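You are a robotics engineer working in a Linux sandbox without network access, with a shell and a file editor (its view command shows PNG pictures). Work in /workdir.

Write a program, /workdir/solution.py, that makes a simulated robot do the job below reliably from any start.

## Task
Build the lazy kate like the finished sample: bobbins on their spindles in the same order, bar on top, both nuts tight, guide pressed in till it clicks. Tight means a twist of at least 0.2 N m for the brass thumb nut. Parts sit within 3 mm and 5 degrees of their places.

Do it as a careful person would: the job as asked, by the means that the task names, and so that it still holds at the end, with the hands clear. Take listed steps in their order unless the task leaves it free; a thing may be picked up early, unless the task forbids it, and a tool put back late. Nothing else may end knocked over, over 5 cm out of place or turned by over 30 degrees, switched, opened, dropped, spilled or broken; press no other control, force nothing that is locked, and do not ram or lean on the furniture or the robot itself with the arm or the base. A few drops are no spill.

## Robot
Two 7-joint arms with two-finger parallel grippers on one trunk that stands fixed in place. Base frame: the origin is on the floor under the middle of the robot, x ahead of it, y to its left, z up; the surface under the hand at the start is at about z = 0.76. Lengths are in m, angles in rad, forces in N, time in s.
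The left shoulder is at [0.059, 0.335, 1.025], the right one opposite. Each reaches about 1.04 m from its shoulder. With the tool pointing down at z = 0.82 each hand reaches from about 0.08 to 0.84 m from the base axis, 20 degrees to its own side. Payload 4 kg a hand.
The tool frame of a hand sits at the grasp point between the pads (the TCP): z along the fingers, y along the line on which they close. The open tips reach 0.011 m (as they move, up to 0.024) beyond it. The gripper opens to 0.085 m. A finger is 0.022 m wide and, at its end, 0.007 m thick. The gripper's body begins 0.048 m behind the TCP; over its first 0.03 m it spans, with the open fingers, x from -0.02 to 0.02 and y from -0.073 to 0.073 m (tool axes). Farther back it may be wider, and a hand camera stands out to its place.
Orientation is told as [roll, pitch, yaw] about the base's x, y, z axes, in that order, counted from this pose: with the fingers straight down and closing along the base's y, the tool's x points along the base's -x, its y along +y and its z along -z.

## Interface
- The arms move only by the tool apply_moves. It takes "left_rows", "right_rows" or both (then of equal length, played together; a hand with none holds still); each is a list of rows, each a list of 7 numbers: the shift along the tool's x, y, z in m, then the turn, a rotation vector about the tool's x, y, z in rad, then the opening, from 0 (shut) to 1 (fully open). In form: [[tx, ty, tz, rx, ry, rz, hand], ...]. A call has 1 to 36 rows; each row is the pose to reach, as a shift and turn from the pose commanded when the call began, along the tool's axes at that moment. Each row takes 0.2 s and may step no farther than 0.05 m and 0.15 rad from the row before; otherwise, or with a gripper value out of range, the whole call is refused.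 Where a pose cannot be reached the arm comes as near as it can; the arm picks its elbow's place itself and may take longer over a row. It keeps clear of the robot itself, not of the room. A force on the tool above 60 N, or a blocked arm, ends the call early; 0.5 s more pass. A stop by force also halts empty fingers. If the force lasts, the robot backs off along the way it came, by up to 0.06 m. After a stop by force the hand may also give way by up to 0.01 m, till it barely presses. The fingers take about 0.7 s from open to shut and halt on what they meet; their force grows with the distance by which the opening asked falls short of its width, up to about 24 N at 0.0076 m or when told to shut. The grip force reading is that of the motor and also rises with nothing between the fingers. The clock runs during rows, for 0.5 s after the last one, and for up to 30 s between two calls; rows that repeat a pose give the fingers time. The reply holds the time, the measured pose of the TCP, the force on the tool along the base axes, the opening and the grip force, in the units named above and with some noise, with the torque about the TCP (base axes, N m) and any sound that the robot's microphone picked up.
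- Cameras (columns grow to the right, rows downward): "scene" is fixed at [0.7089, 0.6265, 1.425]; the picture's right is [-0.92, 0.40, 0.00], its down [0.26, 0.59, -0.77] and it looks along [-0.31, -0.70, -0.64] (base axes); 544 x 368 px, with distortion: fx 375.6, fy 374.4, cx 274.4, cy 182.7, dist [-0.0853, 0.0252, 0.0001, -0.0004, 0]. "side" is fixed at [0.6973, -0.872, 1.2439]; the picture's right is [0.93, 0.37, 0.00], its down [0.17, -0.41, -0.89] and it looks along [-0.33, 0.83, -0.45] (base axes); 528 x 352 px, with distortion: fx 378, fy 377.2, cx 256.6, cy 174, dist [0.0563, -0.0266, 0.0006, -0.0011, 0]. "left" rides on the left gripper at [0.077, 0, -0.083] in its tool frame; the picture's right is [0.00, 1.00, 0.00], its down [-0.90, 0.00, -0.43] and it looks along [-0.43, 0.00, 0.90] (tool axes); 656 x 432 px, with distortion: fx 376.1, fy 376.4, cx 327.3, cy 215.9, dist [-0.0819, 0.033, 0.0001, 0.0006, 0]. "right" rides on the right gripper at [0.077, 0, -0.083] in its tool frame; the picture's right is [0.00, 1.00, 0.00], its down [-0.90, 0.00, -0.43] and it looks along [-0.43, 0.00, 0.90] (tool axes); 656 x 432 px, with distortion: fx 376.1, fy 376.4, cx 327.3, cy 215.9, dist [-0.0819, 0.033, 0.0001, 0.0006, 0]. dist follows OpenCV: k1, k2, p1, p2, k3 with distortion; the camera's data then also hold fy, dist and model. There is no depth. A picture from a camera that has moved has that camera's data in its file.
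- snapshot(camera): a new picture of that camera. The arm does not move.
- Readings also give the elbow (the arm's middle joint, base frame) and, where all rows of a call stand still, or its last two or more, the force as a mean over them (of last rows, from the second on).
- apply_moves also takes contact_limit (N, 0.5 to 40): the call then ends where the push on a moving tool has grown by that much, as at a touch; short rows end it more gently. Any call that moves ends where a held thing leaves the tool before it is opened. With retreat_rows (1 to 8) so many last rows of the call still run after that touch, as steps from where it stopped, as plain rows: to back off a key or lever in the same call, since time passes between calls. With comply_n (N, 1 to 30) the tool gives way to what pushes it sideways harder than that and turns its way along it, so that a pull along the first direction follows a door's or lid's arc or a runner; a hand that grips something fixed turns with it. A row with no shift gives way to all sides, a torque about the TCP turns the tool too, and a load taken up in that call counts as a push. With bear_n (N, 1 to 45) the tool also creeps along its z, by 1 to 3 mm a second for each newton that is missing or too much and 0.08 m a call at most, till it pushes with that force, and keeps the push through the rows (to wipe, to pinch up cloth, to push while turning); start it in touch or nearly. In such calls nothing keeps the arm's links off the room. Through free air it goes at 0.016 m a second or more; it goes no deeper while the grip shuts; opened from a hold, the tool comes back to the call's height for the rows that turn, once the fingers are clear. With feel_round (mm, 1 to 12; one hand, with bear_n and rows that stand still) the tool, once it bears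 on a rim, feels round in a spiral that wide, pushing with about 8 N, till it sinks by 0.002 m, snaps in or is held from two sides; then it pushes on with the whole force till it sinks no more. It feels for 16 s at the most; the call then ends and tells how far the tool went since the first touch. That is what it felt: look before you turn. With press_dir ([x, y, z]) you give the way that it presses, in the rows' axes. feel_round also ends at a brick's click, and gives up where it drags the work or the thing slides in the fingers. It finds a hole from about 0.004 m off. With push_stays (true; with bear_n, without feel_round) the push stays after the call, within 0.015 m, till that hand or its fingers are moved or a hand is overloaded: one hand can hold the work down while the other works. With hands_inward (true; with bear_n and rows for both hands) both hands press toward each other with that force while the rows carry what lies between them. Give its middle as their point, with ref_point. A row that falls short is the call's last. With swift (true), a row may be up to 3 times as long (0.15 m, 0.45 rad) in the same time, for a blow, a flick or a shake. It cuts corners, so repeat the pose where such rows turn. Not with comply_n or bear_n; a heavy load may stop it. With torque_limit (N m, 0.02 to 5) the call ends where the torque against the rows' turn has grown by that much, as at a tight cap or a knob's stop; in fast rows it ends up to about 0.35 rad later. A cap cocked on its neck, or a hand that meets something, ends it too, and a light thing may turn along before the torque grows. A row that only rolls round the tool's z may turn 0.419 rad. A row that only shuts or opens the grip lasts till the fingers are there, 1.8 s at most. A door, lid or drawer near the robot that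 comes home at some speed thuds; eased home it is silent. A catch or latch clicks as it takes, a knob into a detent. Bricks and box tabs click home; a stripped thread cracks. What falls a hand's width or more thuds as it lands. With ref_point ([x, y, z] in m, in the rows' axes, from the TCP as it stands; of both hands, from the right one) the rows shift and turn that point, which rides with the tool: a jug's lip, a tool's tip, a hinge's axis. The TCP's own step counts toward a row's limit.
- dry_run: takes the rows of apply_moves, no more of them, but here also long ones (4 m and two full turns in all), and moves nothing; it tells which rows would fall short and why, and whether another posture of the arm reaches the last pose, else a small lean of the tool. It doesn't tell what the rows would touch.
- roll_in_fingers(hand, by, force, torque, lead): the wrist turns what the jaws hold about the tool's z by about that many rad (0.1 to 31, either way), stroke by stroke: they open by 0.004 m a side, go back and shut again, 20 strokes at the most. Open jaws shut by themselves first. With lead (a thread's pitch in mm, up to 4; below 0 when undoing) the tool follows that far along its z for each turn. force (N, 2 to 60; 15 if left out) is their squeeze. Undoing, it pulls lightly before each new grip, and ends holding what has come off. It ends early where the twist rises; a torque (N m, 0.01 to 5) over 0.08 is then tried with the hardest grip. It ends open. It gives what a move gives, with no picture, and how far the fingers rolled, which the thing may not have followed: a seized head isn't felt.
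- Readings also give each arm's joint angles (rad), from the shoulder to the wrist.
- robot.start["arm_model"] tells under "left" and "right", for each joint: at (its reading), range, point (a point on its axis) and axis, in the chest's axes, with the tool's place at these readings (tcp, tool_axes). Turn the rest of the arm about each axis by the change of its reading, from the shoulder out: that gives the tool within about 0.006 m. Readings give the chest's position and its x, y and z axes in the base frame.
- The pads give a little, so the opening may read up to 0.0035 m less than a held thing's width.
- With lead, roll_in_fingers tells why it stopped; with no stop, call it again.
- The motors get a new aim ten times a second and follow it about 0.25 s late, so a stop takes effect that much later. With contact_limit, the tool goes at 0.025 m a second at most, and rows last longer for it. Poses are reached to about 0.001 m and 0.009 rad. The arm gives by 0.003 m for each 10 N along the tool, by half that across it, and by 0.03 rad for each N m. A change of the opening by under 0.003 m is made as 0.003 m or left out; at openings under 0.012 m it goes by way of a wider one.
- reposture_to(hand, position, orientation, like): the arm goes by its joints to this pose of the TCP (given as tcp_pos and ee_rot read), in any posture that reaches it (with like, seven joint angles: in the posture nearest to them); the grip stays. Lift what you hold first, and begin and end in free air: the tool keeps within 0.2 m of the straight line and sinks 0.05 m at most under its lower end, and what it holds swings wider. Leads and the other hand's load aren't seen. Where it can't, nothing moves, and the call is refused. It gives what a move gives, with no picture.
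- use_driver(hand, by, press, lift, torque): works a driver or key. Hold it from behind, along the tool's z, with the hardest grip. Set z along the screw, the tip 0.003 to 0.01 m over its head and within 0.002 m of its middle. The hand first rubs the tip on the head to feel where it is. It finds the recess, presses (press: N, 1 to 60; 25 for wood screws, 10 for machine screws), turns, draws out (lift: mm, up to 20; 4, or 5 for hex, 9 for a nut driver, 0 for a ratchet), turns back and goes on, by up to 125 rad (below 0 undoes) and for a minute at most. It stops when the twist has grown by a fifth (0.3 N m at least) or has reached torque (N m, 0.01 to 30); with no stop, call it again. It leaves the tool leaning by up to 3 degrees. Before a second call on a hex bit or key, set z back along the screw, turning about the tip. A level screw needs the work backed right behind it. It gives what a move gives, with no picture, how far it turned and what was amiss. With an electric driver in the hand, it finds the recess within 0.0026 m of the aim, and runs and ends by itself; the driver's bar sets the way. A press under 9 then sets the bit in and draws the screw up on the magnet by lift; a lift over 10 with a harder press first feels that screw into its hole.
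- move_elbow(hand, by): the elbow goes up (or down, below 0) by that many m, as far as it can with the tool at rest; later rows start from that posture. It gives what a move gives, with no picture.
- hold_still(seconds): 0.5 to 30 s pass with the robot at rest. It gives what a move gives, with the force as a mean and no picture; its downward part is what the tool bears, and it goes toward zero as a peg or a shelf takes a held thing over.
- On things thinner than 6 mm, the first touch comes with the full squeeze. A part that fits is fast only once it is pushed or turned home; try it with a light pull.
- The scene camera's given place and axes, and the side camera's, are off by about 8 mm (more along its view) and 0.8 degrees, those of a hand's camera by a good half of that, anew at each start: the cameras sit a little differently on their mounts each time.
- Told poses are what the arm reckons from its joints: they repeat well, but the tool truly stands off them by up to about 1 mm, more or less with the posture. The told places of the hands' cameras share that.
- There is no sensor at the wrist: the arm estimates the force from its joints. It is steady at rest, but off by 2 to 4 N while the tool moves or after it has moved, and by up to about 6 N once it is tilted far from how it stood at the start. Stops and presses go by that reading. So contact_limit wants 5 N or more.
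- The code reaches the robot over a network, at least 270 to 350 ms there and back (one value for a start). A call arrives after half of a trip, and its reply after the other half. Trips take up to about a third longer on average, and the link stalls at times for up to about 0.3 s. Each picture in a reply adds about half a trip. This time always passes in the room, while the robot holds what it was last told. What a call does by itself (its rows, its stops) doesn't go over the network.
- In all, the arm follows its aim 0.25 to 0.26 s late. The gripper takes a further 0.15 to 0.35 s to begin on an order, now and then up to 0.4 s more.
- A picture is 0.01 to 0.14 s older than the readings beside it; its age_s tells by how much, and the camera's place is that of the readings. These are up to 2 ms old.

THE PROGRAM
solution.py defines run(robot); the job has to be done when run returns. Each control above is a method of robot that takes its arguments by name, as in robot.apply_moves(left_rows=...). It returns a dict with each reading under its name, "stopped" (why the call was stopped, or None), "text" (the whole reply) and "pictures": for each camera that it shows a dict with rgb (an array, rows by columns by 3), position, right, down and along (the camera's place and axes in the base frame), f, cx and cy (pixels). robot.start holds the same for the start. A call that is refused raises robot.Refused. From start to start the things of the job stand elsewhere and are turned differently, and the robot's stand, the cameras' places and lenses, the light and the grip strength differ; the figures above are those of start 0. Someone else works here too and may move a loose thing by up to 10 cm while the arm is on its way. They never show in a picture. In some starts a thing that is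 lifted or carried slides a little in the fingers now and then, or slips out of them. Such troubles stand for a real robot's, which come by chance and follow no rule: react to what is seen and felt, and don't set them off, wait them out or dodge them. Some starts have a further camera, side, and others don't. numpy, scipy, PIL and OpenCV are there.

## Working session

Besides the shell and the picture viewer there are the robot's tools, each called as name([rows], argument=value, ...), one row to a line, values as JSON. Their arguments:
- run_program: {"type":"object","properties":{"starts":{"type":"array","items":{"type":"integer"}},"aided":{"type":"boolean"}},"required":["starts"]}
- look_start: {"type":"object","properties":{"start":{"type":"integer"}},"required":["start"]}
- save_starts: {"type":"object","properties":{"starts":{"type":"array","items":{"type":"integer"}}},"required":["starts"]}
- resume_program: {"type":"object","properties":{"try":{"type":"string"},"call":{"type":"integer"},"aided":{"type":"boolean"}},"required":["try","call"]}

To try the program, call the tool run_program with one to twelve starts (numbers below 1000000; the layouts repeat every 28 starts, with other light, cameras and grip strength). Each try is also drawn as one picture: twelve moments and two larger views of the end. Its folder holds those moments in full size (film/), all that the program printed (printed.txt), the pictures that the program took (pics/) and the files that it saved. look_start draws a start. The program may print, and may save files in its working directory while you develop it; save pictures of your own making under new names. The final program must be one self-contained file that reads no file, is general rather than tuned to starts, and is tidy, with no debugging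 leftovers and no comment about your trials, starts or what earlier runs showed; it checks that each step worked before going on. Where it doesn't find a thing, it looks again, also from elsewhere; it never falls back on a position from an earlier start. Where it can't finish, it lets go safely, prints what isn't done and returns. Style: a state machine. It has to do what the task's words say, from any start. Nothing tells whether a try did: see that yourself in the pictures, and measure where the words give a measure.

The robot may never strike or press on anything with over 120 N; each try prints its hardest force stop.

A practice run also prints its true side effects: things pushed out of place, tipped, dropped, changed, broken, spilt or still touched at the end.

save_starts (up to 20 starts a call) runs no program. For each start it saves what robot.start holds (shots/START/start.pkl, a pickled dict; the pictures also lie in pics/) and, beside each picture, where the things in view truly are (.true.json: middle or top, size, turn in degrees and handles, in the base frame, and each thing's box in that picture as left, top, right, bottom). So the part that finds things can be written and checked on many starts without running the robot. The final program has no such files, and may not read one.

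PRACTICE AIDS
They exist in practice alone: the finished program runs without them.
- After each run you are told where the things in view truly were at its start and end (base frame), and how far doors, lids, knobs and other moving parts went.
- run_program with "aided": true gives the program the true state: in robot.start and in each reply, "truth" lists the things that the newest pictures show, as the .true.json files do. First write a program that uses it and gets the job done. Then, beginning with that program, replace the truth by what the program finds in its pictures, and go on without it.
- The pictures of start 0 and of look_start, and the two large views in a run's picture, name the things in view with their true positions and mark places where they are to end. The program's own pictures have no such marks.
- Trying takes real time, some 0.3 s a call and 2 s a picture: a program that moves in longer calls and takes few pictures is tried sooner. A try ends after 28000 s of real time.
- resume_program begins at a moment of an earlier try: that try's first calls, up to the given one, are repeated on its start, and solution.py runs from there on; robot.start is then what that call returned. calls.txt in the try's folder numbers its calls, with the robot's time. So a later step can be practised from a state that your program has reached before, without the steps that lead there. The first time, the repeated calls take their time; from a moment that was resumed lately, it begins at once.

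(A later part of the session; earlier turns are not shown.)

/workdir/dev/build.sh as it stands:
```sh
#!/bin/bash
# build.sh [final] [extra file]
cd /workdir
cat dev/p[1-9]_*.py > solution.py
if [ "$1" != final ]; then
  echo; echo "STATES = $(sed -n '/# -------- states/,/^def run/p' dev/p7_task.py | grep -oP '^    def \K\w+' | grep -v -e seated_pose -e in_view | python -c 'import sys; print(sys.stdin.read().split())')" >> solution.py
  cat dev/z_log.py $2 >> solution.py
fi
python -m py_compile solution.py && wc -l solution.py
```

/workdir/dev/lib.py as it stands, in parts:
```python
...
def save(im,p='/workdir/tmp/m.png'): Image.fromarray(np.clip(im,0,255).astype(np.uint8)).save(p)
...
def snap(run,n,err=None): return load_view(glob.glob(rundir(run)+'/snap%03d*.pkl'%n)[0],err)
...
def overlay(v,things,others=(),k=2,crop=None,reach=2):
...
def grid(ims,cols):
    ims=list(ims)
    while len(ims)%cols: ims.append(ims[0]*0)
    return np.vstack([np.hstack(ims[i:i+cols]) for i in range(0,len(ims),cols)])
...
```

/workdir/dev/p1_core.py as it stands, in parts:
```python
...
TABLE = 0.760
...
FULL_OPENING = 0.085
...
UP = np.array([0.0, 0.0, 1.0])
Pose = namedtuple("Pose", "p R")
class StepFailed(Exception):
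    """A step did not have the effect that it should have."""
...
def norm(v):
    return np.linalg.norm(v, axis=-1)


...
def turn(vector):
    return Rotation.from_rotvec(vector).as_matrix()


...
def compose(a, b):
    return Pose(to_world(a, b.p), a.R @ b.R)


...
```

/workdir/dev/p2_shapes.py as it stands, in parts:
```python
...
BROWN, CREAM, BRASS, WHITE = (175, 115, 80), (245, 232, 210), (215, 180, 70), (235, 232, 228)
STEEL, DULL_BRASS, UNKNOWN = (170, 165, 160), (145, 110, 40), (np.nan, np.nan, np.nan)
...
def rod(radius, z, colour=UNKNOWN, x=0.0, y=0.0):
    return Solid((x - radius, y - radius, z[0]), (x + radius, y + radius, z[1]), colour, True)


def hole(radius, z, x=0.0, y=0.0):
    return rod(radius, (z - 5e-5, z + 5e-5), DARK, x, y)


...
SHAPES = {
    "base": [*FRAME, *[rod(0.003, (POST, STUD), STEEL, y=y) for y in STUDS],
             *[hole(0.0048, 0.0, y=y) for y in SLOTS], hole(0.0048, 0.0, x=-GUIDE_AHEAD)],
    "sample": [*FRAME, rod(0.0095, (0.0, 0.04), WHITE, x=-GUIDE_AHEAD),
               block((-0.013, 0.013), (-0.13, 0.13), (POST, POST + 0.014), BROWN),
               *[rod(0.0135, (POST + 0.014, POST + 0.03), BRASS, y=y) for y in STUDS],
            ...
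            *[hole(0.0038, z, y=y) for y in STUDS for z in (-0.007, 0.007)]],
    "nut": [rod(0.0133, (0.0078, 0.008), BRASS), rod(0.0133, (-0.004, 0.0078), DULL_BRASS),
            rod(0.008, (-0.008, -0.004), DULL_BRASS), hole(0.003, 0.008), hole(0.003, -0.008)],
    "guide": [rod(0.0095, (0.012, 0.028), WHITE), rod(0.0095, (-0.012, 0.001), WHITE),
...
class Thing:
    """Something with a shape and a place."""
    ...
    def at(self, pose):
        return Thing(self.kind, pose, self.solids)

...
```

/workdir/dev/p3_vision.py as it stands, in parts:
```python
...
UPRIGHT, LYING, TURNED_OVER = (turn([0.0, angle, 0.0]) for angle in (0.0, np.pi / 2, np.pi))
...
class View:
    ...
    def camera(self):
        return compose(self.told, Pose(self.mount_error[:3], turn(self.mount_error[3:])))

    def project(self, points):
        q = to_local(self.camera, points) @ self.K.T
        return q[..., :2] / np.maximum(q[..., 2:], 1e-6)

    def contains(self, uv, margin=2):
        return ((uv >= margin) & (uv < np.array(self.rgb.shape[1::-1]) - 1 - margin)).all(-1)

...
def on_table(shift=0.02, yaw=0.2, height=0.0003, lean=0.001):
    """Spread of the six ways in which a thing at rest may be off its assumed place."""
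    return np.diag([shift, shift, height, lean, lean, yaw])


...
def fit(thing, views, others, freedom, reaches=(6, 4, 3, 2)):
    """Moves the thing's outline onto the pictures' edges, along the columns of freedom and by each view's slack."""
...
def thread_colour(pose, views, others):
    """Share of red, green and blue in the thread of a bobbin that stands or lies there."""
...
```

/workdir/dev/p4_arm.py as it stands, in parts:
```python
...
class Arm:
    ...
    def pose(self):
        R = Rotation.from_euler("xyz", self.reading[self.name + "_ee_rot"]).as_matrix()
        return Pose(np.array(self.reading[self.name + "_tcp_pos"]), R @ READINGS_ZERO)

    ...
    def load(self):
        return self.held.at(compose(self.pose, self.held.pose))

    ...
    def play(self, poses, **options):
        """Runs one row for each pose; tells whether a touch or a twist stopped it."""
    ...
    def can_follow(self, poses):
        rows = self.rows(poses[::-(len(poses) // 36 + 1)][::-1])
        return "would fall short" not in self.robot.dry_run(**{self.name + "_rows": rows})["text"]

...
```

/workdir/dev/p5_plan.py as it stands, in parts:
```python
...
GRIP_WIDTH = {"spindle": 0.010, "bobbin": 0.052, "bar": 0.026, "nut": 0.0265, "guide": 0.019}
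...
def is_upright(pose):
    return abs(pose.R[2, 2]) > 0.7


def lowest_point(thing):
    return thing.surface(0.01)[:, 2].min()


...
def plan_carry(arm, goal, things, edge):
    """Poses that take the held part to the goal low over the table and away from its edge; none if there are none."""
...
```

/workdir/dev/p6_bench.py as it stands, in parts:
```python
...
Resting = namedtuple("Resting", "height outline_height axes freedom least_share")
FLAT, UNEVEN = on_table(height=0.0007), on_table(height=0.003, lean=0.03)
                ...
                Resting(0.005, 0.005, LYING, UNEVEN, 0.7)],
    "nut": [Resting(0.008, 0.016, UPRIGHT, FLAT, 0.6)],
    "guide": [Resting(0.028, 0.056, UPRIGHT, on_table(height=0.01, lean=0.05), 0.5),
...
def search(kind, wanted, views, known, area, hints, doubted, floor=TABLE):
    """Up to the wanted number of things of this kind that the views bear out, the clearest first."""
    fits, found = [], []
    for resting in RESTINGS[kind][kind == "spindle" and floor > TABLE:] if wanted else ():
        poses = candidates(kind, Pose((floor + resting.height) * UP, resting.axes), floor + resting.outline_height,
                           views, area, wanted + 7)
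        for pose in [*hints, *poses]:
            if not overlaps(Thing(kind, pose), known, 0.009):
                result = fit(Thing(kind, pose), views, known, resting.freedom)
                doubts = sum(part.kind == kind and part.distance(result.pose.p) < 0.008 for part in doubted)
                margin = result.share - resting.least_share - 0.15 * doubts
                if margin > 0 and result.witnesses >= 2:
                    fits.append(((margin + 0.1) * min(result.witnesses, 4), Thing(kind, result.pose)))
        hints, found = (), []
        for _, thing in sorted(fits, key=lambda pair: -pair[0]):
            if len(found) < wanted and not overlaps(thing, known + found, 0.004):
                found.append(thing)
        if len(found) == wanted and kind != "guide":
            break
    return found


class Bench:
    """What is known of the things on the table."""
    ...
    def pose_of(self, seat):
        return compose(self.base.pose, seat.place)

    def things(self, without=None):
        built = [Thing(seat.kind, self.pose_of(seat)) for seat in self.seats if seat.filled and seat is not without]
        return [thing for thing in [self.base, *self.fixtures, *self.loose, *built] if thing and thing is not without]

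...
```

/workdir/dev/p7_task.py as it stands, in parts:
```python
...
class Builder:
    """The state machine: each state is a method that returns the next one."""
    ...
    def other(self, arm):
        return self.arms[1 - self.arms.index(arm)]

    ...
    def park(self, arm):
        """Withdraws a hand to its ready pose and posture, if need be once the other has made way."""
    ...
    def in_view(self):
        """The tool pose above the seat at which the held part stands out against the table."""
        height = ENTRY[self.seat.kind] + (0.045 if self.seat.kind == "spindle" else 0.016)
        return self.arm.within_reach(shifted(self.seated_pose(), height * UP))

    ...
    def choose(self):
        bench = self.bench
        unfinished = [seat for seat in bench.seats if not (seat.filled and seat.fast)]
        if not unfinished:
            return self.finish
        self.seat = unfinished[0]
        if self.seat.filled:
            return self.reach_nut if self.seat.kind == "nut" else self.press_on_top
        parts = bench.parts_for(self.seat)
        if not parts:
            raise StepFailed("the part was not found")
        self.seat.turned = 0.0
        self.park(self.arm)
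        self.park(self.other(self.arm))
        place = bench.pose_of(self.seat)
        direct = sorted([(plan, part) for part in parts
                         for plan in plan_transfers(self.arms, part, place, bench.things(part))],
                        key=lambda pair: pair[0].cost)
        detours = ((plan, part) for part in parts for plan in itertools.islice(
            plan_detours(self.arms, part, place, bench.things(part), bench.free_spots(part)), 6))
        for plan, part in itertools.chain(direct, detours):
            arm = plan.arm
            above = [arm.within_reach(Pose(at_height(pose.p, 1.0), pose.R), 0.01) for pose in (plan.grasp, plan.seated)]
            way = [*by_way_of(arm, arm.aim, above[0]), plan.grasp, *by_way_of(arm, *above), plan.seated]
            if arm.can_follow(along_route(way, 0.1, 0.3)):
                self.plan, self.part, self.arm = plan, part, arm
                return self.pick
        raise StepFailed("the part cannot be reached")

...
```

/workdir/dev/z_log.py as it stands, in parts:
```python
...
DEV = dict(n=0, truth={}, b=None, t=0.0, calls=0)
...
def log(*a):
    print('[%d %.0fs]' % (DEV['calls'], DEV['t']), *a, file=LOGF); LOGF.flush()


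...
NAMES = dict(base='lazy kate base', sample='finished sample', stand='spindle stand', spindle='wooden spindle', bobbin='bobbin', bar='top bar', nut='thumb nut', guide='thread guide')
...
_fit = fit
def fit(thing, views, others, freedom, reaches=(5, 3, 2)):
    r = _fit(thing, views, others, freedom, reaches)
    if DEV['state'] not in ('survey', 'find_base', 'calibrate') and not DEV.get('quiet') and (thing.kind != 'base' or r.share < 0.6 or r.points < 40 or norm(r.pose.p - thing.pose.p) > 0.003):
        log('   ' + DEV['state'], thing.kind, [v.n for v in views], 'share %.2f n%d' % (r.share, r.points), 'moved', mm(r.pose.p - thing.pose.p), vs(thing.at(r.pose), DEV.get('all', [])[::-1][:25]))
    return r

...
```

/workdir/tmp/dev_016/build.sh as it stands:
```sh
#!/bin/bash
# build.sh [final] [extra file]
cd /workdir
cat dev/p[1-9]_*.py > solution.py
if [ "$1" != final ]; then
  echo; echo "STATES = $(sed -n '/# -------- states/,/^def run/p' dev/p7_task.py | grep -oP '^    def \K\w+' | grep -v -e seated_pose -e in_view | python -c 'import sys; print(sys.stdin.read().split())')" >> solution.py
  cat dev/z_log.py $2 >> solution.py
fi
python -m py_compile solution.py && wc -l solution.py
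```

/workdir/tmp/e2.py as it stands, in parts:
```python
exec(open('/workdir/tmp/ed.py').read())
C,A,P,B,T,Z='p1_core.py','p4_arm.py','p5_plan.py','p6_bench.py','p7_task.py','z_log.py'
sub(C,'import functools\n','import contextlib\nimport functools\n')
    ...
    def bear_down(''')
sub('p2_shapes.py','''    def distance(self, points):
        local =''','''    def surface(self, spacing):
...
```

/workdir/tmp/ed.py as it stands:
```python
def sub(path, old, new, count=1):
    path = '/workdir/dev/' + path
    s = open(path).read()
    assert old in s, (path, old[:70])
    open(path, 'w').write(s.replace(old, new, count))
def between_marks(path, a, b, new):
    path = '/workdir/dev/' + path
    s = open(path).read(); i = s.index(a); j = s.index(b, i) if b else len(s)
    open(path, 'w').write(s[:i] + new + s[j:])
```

```bash
cd /workdir; cat > tmp/a1.py <<'E'
exec(open('/workdir/dev/lib.py').read())
ims=[]
for run,n in (('026_start195',60),('026_start195',73),('026_start195',86),('026_start195',109)):
    v=snap(run,n); T=[t for t in v.truth if 'nut' in t['name']]
    t=min(T,key=lambda t:norm(np.array(t['centre'])-v.camera.p)); c=np.array(t['centre']); print(t)
    ims.append(overlay(v,[],k=4,crop=(c,(340,340))))
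for n in (74,77,79,80):
    v=snap('026_start195',n); c=np.array([0.5573,-0.0518,0.7667]); ims.append(overlay(v,[],k=6,crop=(c,(340,340))))
save(grid(ims,4))
E
python tmp/a1.py
```

```text
{'name': 'brass thumb nut', 'centre': [0.595, -0.115, 0.768], 'size': [0.027, 0.027, 0.016], 'yaw': 172.0, 'tilt': 0, 'foot_top_z': [0.76, 0.776]}
{'name': 'brass thumb nut', 'centre': [0.565, -0.062, 0.768], 'size': [0.027, 0.027, 0.016], 'yaw': -131.0, 'tilt': 180, 'foot_top_z': [0.76, 0.776]}
{'name': 'brass thumb nut', 'centre': [0.558, -0.052, 0.768], 'size': [0.027, 0.027, 0.016], 'yaw': -130.0, 'tilt': 180, 'foot_top_z': [0.76, 0.776]}
{'name': 'brass thumb nut', 'centre': [0.627, -0.449, 0.768], 'size': [0.027, 0.027, 0.016], 'yaw': 13.0, 'tilt': 0, 'foot_top_z': [0.76, 0.776]}
```

View /workdir/tmp/m.png

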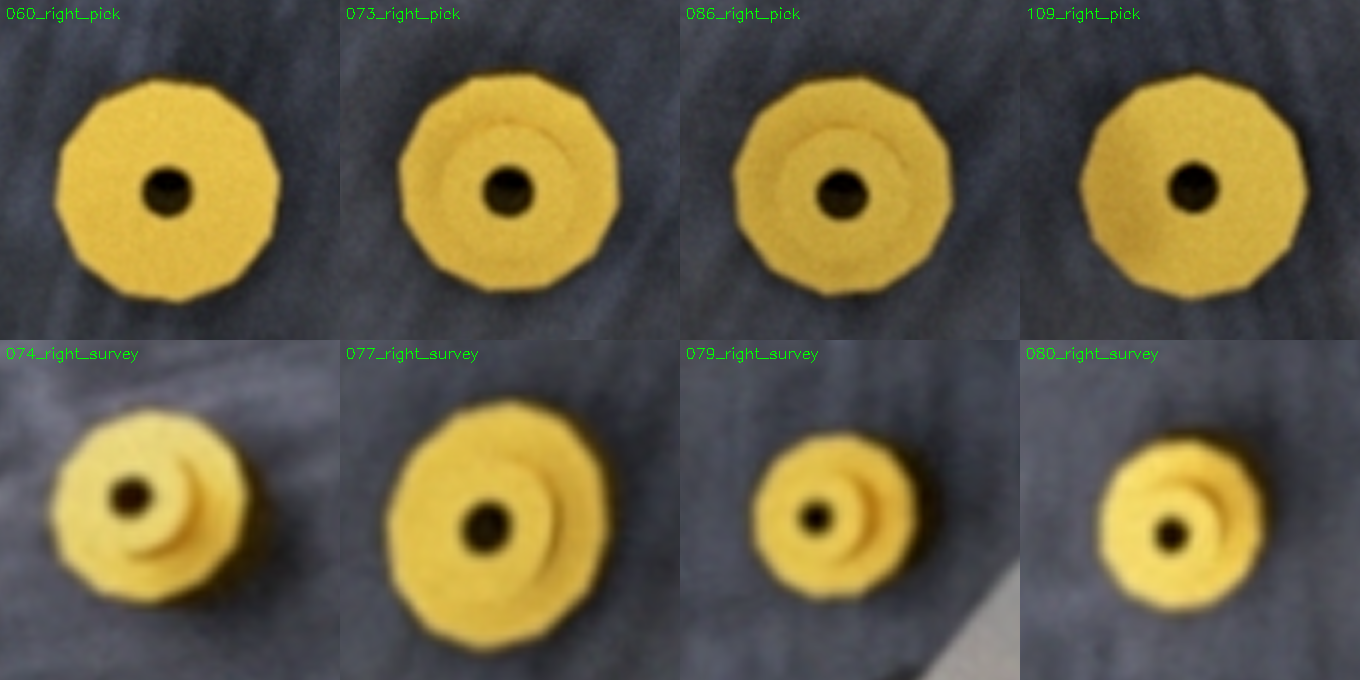

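```bash
cd /workdir; cat > tmp/a2.py <<'E'
exec(open('/workdir/dev/lib.py').read())
SH2=[rod(0.0133, (0.0078, 0.008), BRASS), rod(0.0133, (-0.0038, 0.0078), DULL_BRASS), rod(0.0133, (-0.004, -0.0038), BRASS),
            rod(0.008, (-0.0078, -0.004), DULL_BRASS), rod(0.008, (-0.008, -0.0078), BRASS), hole(0.003, 0.008), hole(0.003, -0.008)]
def test(run,ns):
    V=[snap(run,n) for n in ns]; T={}
    for v in V:
        for t in v.truth:
            if 'nut' in t['name'] and t['centre'][2]<0.8: T[tuple(t['centre'])]=t
    known=[t for t in V[-1].things if t.kind in('base','sample','stand')]
    for c,t in T.items():
        line='%s tilt %3d'%(run[-3:],t['tilt'])
        for sh in (SHAPES['nut'],SH2):
            for R in (UPRIGHT,TURNED_OVER):
                r=fit(Thing('nut',Pose(np.array(c),R),sh),V,known,FLAT); line+=' | %.2f w%d n%d z%.1f'%(r.share,r.witnesses,r.points,1000*(r.pose.p[2]-0.768))
        print(line)
test('026_start195',range(61,73)); test('026_start195',range(74,86))
for s in (169,171,172,173,174,176,177,179,182,186,191,195): test('026_start%d'%s,range(2,18))
E
python tmp/a2.py
```

```text
195 tilt   0 | 0.95 w4 n293 z-0.1 | 0.79 w4 n170 z0.8 | 0.95 w4 n292 z-0.1 | 0.75 w4 n341 z0.6
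195 tilt 180 | 0.79 w10 n901 z-1.2 | 0.89 w10 n521 z0.7 | 0.80 w10 n897 z-1.2 | 0.92 w10 n1116 z0.7
195 tilt   0 | 0.97 w3 n259 z0.0 | 0.72 w3 n152 z0.5 | 0.97 w3 n259 z0.0 | 0.71 w3 n316 z0.4
195 tilt 180 | 0.81 w10 n795 z-1.3 | 0.89 w10 n481 z0.7 | 0.81 w10 n791 z-1.3 | 0.91 w10 n959 z0.5
169 tilt   0 | 0.90 w12 n1036 z0.1 | 0.74 w13 n623 z1.7 | 0.90 w12 n1032 z0.1 | 0.69 w12 n1240 z1.4
169 tilt   0 | 0.93 w15 n1272 z0.0 | 0.78 w15 n758 z1.8 | 0.93 w15 n1276 z0.0 | 0.70 w15 n1552 z0.9
171 tilt   0 | 0.94 w14 n1227 z1.2 | 0.79 w13 n776 z2.9 | 0.95 w14 n1225 z1.2 | 0.74 w14 n1438 z2.5
171 tilt   0 | 0.95 w14 n1262 z1.0 | 0.72 w14 n739 z2.7 | 0.96 w14 n1256 z1.0 | 0.71 w14 n1499 z2.5
172 tilt   0 | 0.90 w14 n1253 z0.1 | 0.73 w14 n776 z1.3 | 0.90 w14 n1247 z0.1 | 0.66 w13 n1484 z1.2
172 tilt   0 | 0.91 w13 n1146 z-0.1 | 0.67 w12 n649 z1.9 | 0.91 w13 n1144 z-0.1 | 0.59 w10 n1426 z0.9
173 tilt   0 | 0.94 w12 n1221 z1.5 | 0.83 w13 n765 z3.3 | 0.94 w12 n1223 z1.4 | 0.69 w11 n1433 z2.7
173 tilt   0 | 0.91 w13 n1123 z1.9 | 0.75 w14 n653 z3.6 | 0.91 w13 n1120 z1.9 | 0.67 w13 n1378 z3.3
174 tilt   0 | 0.94 w13 n1064 z0.7 | 0.72 w12 n595 z2.7 | 0.94 w12 n1063 z0.8 | 0.66 w11 n1320 z1.0
174 tilt   0 | 0.96 w3 n249 z0.1 | 0.80 w3 n157 z0.4 | 0.96 w3 n249 z0.1 | 0.74 w3 n293 z0.5
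176 tilt   0 | 0.82 w7 n634 z0.8 | 0.70 w8 n357 z1.0 | 0.83 w7 n635 z0.8 | 0.67 w9 n778 z0.1
176 tilt   0 | 0.97 w4 n299 z-0.1 | 0.78 w5 n192 z1.0 | 0.98 w4 n296 z-0.1 | 0.71 w4 n368 z0.6
177 tilt   0 | 0.94 w14 n1299 z0.2 | 0.78 w14 n781 z1.4 | 0.94 w14 n1297 z0.2 | 0.73 w14 n1541 z1.8
177 tilt   0 | 0.99 w4 n294 z-0.0 | 0.83 w4 n181 z0.6 | 1.00 w4 n293 z0.0 | 0.77 w4 n340 z0.6
179 tilt   0 | 0.94 w15 n1304 z-0.7 | 0.78 w15 n799 z1.0 | 0.94 w15 n1304 z-0.7 | 0.73 w15 n1551 z1.1
179 tilt   0 | 0.95 w9 n841 z-1.2 | 0.70 w10 n474 z0.4 | 0.94 w9 n838 z-1.2 | 0.67 w11 n1050 z0.2
182 tilt   0 | 0.88 w8 n487 z-0.2 | 0.74 w7 n265 z1.8 | 0.89 w8 n485 z-0.2 | 0.70 w8 n585 z1.3
182 tilt   0 | 0.93 w12 n1038 z0.5 | 0.69 w12 n596 z2.1 | 0.94 w12 n1037 z0.5 | 0.65 w12 n1279 z2.1
186 tilt   0 | 0.93 w12 n1090 z-1.0 | 0.78 w12 n637 z0.7 | 0.94 w12 n1089 z-1.0 | 0.72 w12 n1288 z0.4
186 tilt   0 | 0.94 w14 n1266 z-0.9 | 0.76 w14 n760 z1.0 | 0.94 w14 n1263 z-0.9 | 0.73 w14 n1514 z0.7
191 tilt   0 | 0.92 w11 n1055 z-0.5 | 0.70 w12 n617 z1.3 | 0.92 w11 n1051 z-0.5 | 0.66 w11 n1284 z1.3
191 tilt   0 | 0.95 w13 n1168 z0.0 | 0.82 w13 n702 z1.8 | 0.96 w12 n1165 z0.0 | 0.78 w12 n1347 z1.4
195 tilt   0 | 0.96 w3 n247 z-0.0 | 0.78 w3 n159 z0.4 | 0.97 w3 n246 z-0.0 | 0.73 w3 n296 z0.3
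195 tilt   0 | 0.94 w14 n1224 z0.6 | 0.74 w14 n748 z2.3 | 0.93 w14 n1221 z0.6 | 0.64 w12 n1463 z1.9
```

```bash
cd /workdir; cat > tmp/a1.py <<'E'
exec(open('/workdir/dev/lib.py').read())
ims=[]
for run,ns in (('026_start171',range(36,60)),('026_start173',range(44,80))):
    k=0
    for n in ns:
        try: v=snap(run,n)
        except IndexError: break
        T=[t for t in v.truth if 'bobbin' in t['name'] and 60<t['tilt']<120]
        if not T: continue
        t=T[0]; c=np.array(t['centre'])
        if not v.contains(v.project(c),30): continue
        k+=1
        if k%3==1 and k<12:
            print(v.name,t['name'],t['centre'],t['yaw'],t['tilt']); ims.append(overlay(v,[],k=2,crop=(c,(340,340))))
save(grid(ims,4))
E
python tmp/a1.py
```

```text
037_left_survey blue bobbin [0.704, 0.038, 0.815] 23.0 90
040_left_survey blue bobbin [0.704, 0.038, 0.815] 23.0 90
046_left_survey blue bobbin [0.704, 0.038, 0.815] 23.0 90
049_right_pick blue bobbin [0.704, 0.038, 0.815] 23.0 90
047_left_survey yellow bobbin [0.578, 0.158, 0.786] 0.0 90
050_left_survey yellow bobbin [0.578, 0.158, 0.786] 0.0 90
055_left_survey yellow bobbin [0.578, 0.158, 0.786] 0.0 90
058_left_survey yellow bobbin [0.578, 0.158, 0.786] 0.0 90
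```

View /workdir/tmp/m.png

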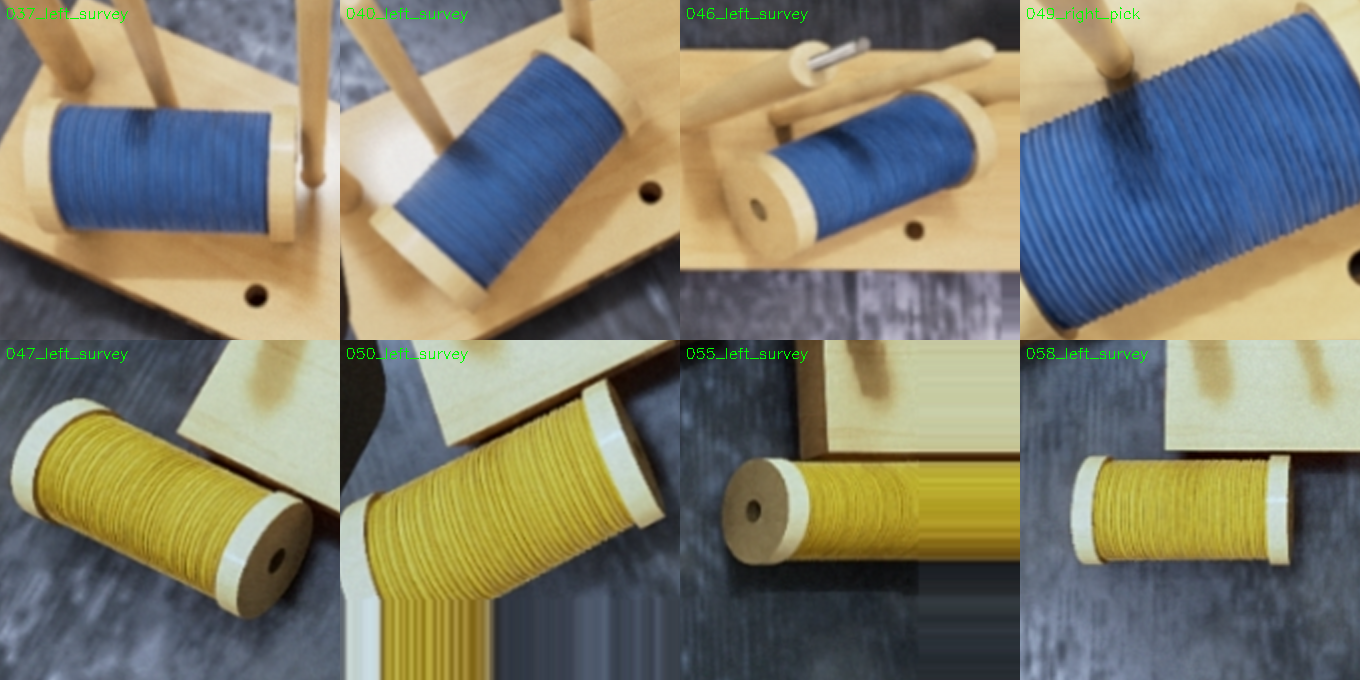

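```bash
cd /workdir; df -h /workdir | tail -1; du -sh runs; cat > tmp/a1.py <<'E'
exec(open('/workdir/dev/lib.py').read())
import json,collections
for run,n in (('026_start171',37),('026_start173',47),('026_start195',70),('026_start172',14),('026_start172',100)):
    for m in range(n,n+8):
        try: v=snap(run,m)
        except IndexError: break
        T=[t for t in v.truth if 10<t.get('tilt',0)<170]
        if T: print(run,m,T,[ (t.kind,t.pose.R[:,2]) for t in v.things if not is_upright(t.pose)]); break
c=collections.Counter()
for f in glob.glob('shots/*/pics/*scene.true.json'):
    d=json.load(open(f)); d=d if isinstance(d,list) else [x for x in d.values() if isinstance(x,list)][0]
    c.update(t['name'] for t in d)
print(c)
E
python tmp/a1.py; grep -h "left the tool" runs/026_*/log.txt | cut -c1-200
```

```text
/dev/vda        252G  4.8G   77G   6% /
3.3G	runs
026_start171 37 [{'name': 'blue bobbin', 'centre': [0.704, 0.038, 0.815], 'size': [0.052, 0.052, 0.098], 'yaw': 23.0, 'tilt': 90, 'foot_top_z': [0.782, 0.848]}] []
026_start173 47 [{'name': 'yellow bobbin', 'centre': [0.578, 0.158, 0.786], 'size': [0.052, 0.052, 0.098], 'yaw': 0.0, 'tilt': 90, 'foot_top_z': [0.75, 0.822]}] []
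026_start195 70 [{'name': 'white thread guide', 'centre': [0.647, 0.135, 0.769], 'size': [0.019, 0.019, 0.056], 'yaw': 97.0, 'tilt': 90, 'foot_top_z': [0.759, 0.78]}] [('guide', array([-0.9922, -0.1242,  0.0089]))]
026_start172 100 [{'name': 'white thread guide', 'centre': [0.707, 0.21, 0.77], 'size': [0.019, 0.019, 0.056], 'yaw': 86.0, 'tilt': 90, 'foot_top_z': [0.759, 0.78]}] [('guide', array([ 0.9975, -0.0672, -0.0196]))]
Counter({'wooden spindle': 93, 'brass thumb nut': 62, 'red bobbin': 31, 'yellow bobbin': 31, 'blue bobbin': 31, 'top bar': 31, 'white thread guide': 31, 'lazy kate base': 29, 'spindle stand': 22, 'finished sample kate': 22, 'ball winder crank': 1})
[205 402s]    call left {} p [0.5879, 0.241, 1.0326] F [-1.1, 2.5, 0.3] M [-0.45, -0.07, -0.07] w 0.0316 stopped in row 10 ): the held thing left the tool; thud 
[297 581s]    call left {} p [0.4969, -0.2618, 0.9591] F [1.0, -2.3, -0.9] M [0.31, 0.31, 0.11] w 0.0 stopped in row 5 (: the held thing left the tool;  thud 
[288 564s]    call right {} p [0.6058, -0.1219, 0.9903] F [0.5, -0.8, 1.4] M [0.21, 0.08, 0.02] w 0.0 stopped in row 6 (): the held thing left the tool;  
[344 656s]    call right {} p [0.5621, -0.0635, 0.9521] F [0.5, 0.4, -1.6] M [0.11, -0.03, -0.03] w 0.0 stopped in row 4 (): the held thing left the tool; thud 
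```

```bash
cd /workdir; python - <<'E'
exec(open('/workdir/tmp/ed.py').read())
sub('p2_shapes.py','''    "nut": [rod(0.0133, (0.0078, 0.008), BRASS), rod(0.0133, (-0.004, 0.0078), DULL_BRASS),
            rod(0.008, (-0.008, -0.004), DULL_BRASS), hole(0.003, 0.008), hole(0.003, -0.008)],''','''    "nut": [rod(0.0133, (0.0078, 0.008), BRASS), rod(0.0133, (-0.0038, 0.0078), DULL_BRASS),
            rod(0.0133, (-0.004, -0.0038), BRASS), rod(0.008, (-0.0078, -0.004), DULL_BRASS),
            rod(0.008, (-0.008, -0.0078), BRASS), hole(0.003, 0.008), hole(0.003, -0.008)],''')
sub('p6_bench.py','''    "nut": [Resting(0.008, 0.016, UPRIGHT, FLAT, 0.6)],''','''    "nut": [Resting(0.008, 0.016, UPRIGHT, FLAT, 0.6), Resting(0.008, 0.012, TURNED_OVER, FLAT, 0.6)],''')
sub('p6_bench.py','''        if len(found) == wanted and kind != "guide":''','''        if len(found) == wanted and kind not in ("guide", "nut"):''')
E
cat > tmp/chaos.py <<'E'

import random
CH = dict(done=set(), rng=None, f=open('chaos.txt', 'w'))
MOST_SETBACKS = 4
def clog(*a):
    print('[%d]' % DEV['calls'], *a, file=CH['f']); CH['f'].flush(); log('  CHAOS', *a)

_carry = Builder.carry
def carry(self):
    arm = self.arm
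    if CH['rng'] is None: CH['rng'] = random.Random(int(1e6 * abs(self.bench.base.pose.p[1])) + SEED)
    if self.seat.name not in CH['done']:
        CH['done'].add(self.seat.name)
        if CH['rng'].random() < SHARE:
            DEV['state'] = 'carry'; self.seat.tried = True
            self.park(self.other(arm))
            route = plan_carry(arm, self.in_view(), self.bench.things(), self.bench.edge)
            if route and arm.can_follow(route):
                k = min(len(route) - 1, int(len(route) * CH['rng'].uniform(0.1, 1.1)))
                if k > 20: arm.play(route[:k - 10]); route = route[k - 10:]; k = 10
                route = (route + [route[-1]] * 4)[:k + 5]
                rows = arm.rows(route); kind = arm.held.kind
                for r in rows[max(0, k - 2):]: r[6] = min(1.0, (GRIP_WIDTH[kind] + 0.016) / FULL_OPENING)
                part = arm.held.at(compose(route[k], arm.held.pose))
                arm.reading = self.robot.apply_moves(**{arm.name + '_rows': rows}); arm.held = None; arm.opening = rows[-1][6] * FULL_OPENING
                clog('DROP', self.seat.name, 'at', (part.pose.p - self.bench.base.pose.p).round(3)[:2], 'h %.3f' % (lowest_point(part) - TABLE))
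                self.seat.setbacks -= 1
                raise StepFailed('chaos drop')
    return _carry(self)
carry.__name__ = 'carry'; Builder.carry = carry

def true_pose(kind, t, views, others):
    c, tilt, yaw = np.array(t['centre']), np.radians(t['tilt']), np.radians(t['yaw'])
    ways = [turn((yaw + a) * UP) @ turn(np.eye(3)[ax] * tilt) for a in (0, np.pi / 2, np.pi, -np.pi / 2) for ax in ((0, 1) if kind == 'bar' else (0,))]
    rs = [_fit(Thing(kind, Pose(c, R)), views, others, on_table(0.001, 0.1, 0.001, 0.02), (5, 3, 2)) for R in ways]
    best = max(range(len(rs)), key=lambda i: rs[i].share + (0.05 if i % 2 == 0 and kind != 'bar' else 0))
    return Pose(c, rs[best].pose.R), rs[best].share

_take_stock = Bench.take_stock
def take_stock(self, views):
    _take_stock(self, views)
    T = []
    for t in DEV.get('all', [])[::-1]:
        kind = next((k for k in GRIP_WIDTH if NAMES[k] in t['name']), None)
        if kind and not any(o['name'] == t['name'] and norm(np.subtract(o['centre'], t['centre'])) < 0.006 for _, o in T): T.append((kind, t))
    if not T: return
    T = [(k, t) for k, t in T if not any(s.filled and s.kind == k and norm(self.pose_of(s).p - t['centre']) < 0.01 for s in self.seats)]
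    CH['n'] = CH.get('n', 0) + 1
    pickle.dump(dict(snaps=[v.n for v in views], truth=T, loose=[(t.kind, tuple(t.pose)) for t in self.loose], fixed=[(t.kind, tuple(t.pose)) for t in self.things() if t not in self.loose],
                     threads=[s.thread for s in self.seats[3:6]], filled=[s.filled for s in self.seats]), open('stock%02d.pkl' % CH['n'], 'wb'))
    def same(part, k, t): return part.kind == k and norm(part.pose.p - t['centre']) < 0.005 and (abs(np.degrees(np.arccos(np.clip(part.pose.R[2, 2], -1, 1))) - t['tilt']) < 15 or k not in ('nut', 'guide'))
    def tell(t): return '%s %s z%.3f tilt %d' % (t['name'], (np.array(t['centre']) - self.base.pose.p).round(3)[:2], t['centre'][2] - TABLE, t['tilt'])
    for part in list(self.loose):
        if not any(same(part, k, t) for k, t in T):
            clog('  FALSE', part.kind, (part.pose.p - self.base.pose.p).round(3)); self.loose.remove(part)
    for k, t in T:
        if not any(same(part, k, t) for part in self.loose):
            pose, share = true_pose(k, t, views, self.things())
            clog('  MISS', CH['n'], tell(t), 'share %.2f' % share)
            if t['centre'][2] > TABLE:
                part = Thing(k, pose); part.thread = thread_colour(pose, views, self.things()) if k == 'bobbin' else None
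                part.told = True; self.loose.append(part)
        elif k == DEV['b'].seat.kind and t['tilt'] > 10: clog('  found', CH['n'], tell(t))
Bench.take_stock = take_stock

_fit2 = fit
def fit(thing, views, others, freedom, reaches=(5, 3, 2)):
    r = _fit2(thing, views, others, freedom, reaches)
    if DEV['state'] == 'pick' and getattr(thing, 'told', False) and r.share < 0.5: return r._replace(pose=thing.pose, share=0.5)
    return r

_finish = Builder.finish
def finish(self):
    left = [s for s in self.bench.seats if not (s.filled and s.fast)]
    if left:
        clog('GIVEN UP', self.seat.name, self.trouble)
        gone = [self.seat] + [s for s in left if s.kind == 'bobbin' and self.seat.kind == 'spindle' and s.home[1] == self.seat.home[1]] + [s for s in left if s.kind == 'nut' and self.seat.kind == 'bar']
        for s in gone: s.filled = s.fast = True; s.tried = False; s.home = s.home + [0.0, 0.0, -0.5]
        self.sweeps += 1
        return self.survey
    return _finish(self)
finish.__name__ = 'finish'; Builder.finish = finish

_reach_nut = Builder.reach_nut
def reach_nut(self):
    if SKIP_NUTS:
        self.seat.fast = True
        return self.choose
    return _reach_nut(self)
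reach_nut.__name__ = 'reach_nut'; Builder.reach_nut = reach_nut
SEED, SHARE, SKIP_NUTS = 0, 1.0, True
E
dev/build.sh dev tmp/chaos.py
```

```text
1886 solution.py
```

```bash
cd /workdir; sed -i 's/s.home + \[0.0, 0.0, -0.5\]/s.home + [0.0, 5.0, 0.0]/' tmp/chaos.py; dev/build.sh dev tmp/chaos.py
```

```text
1886 solution.py
```

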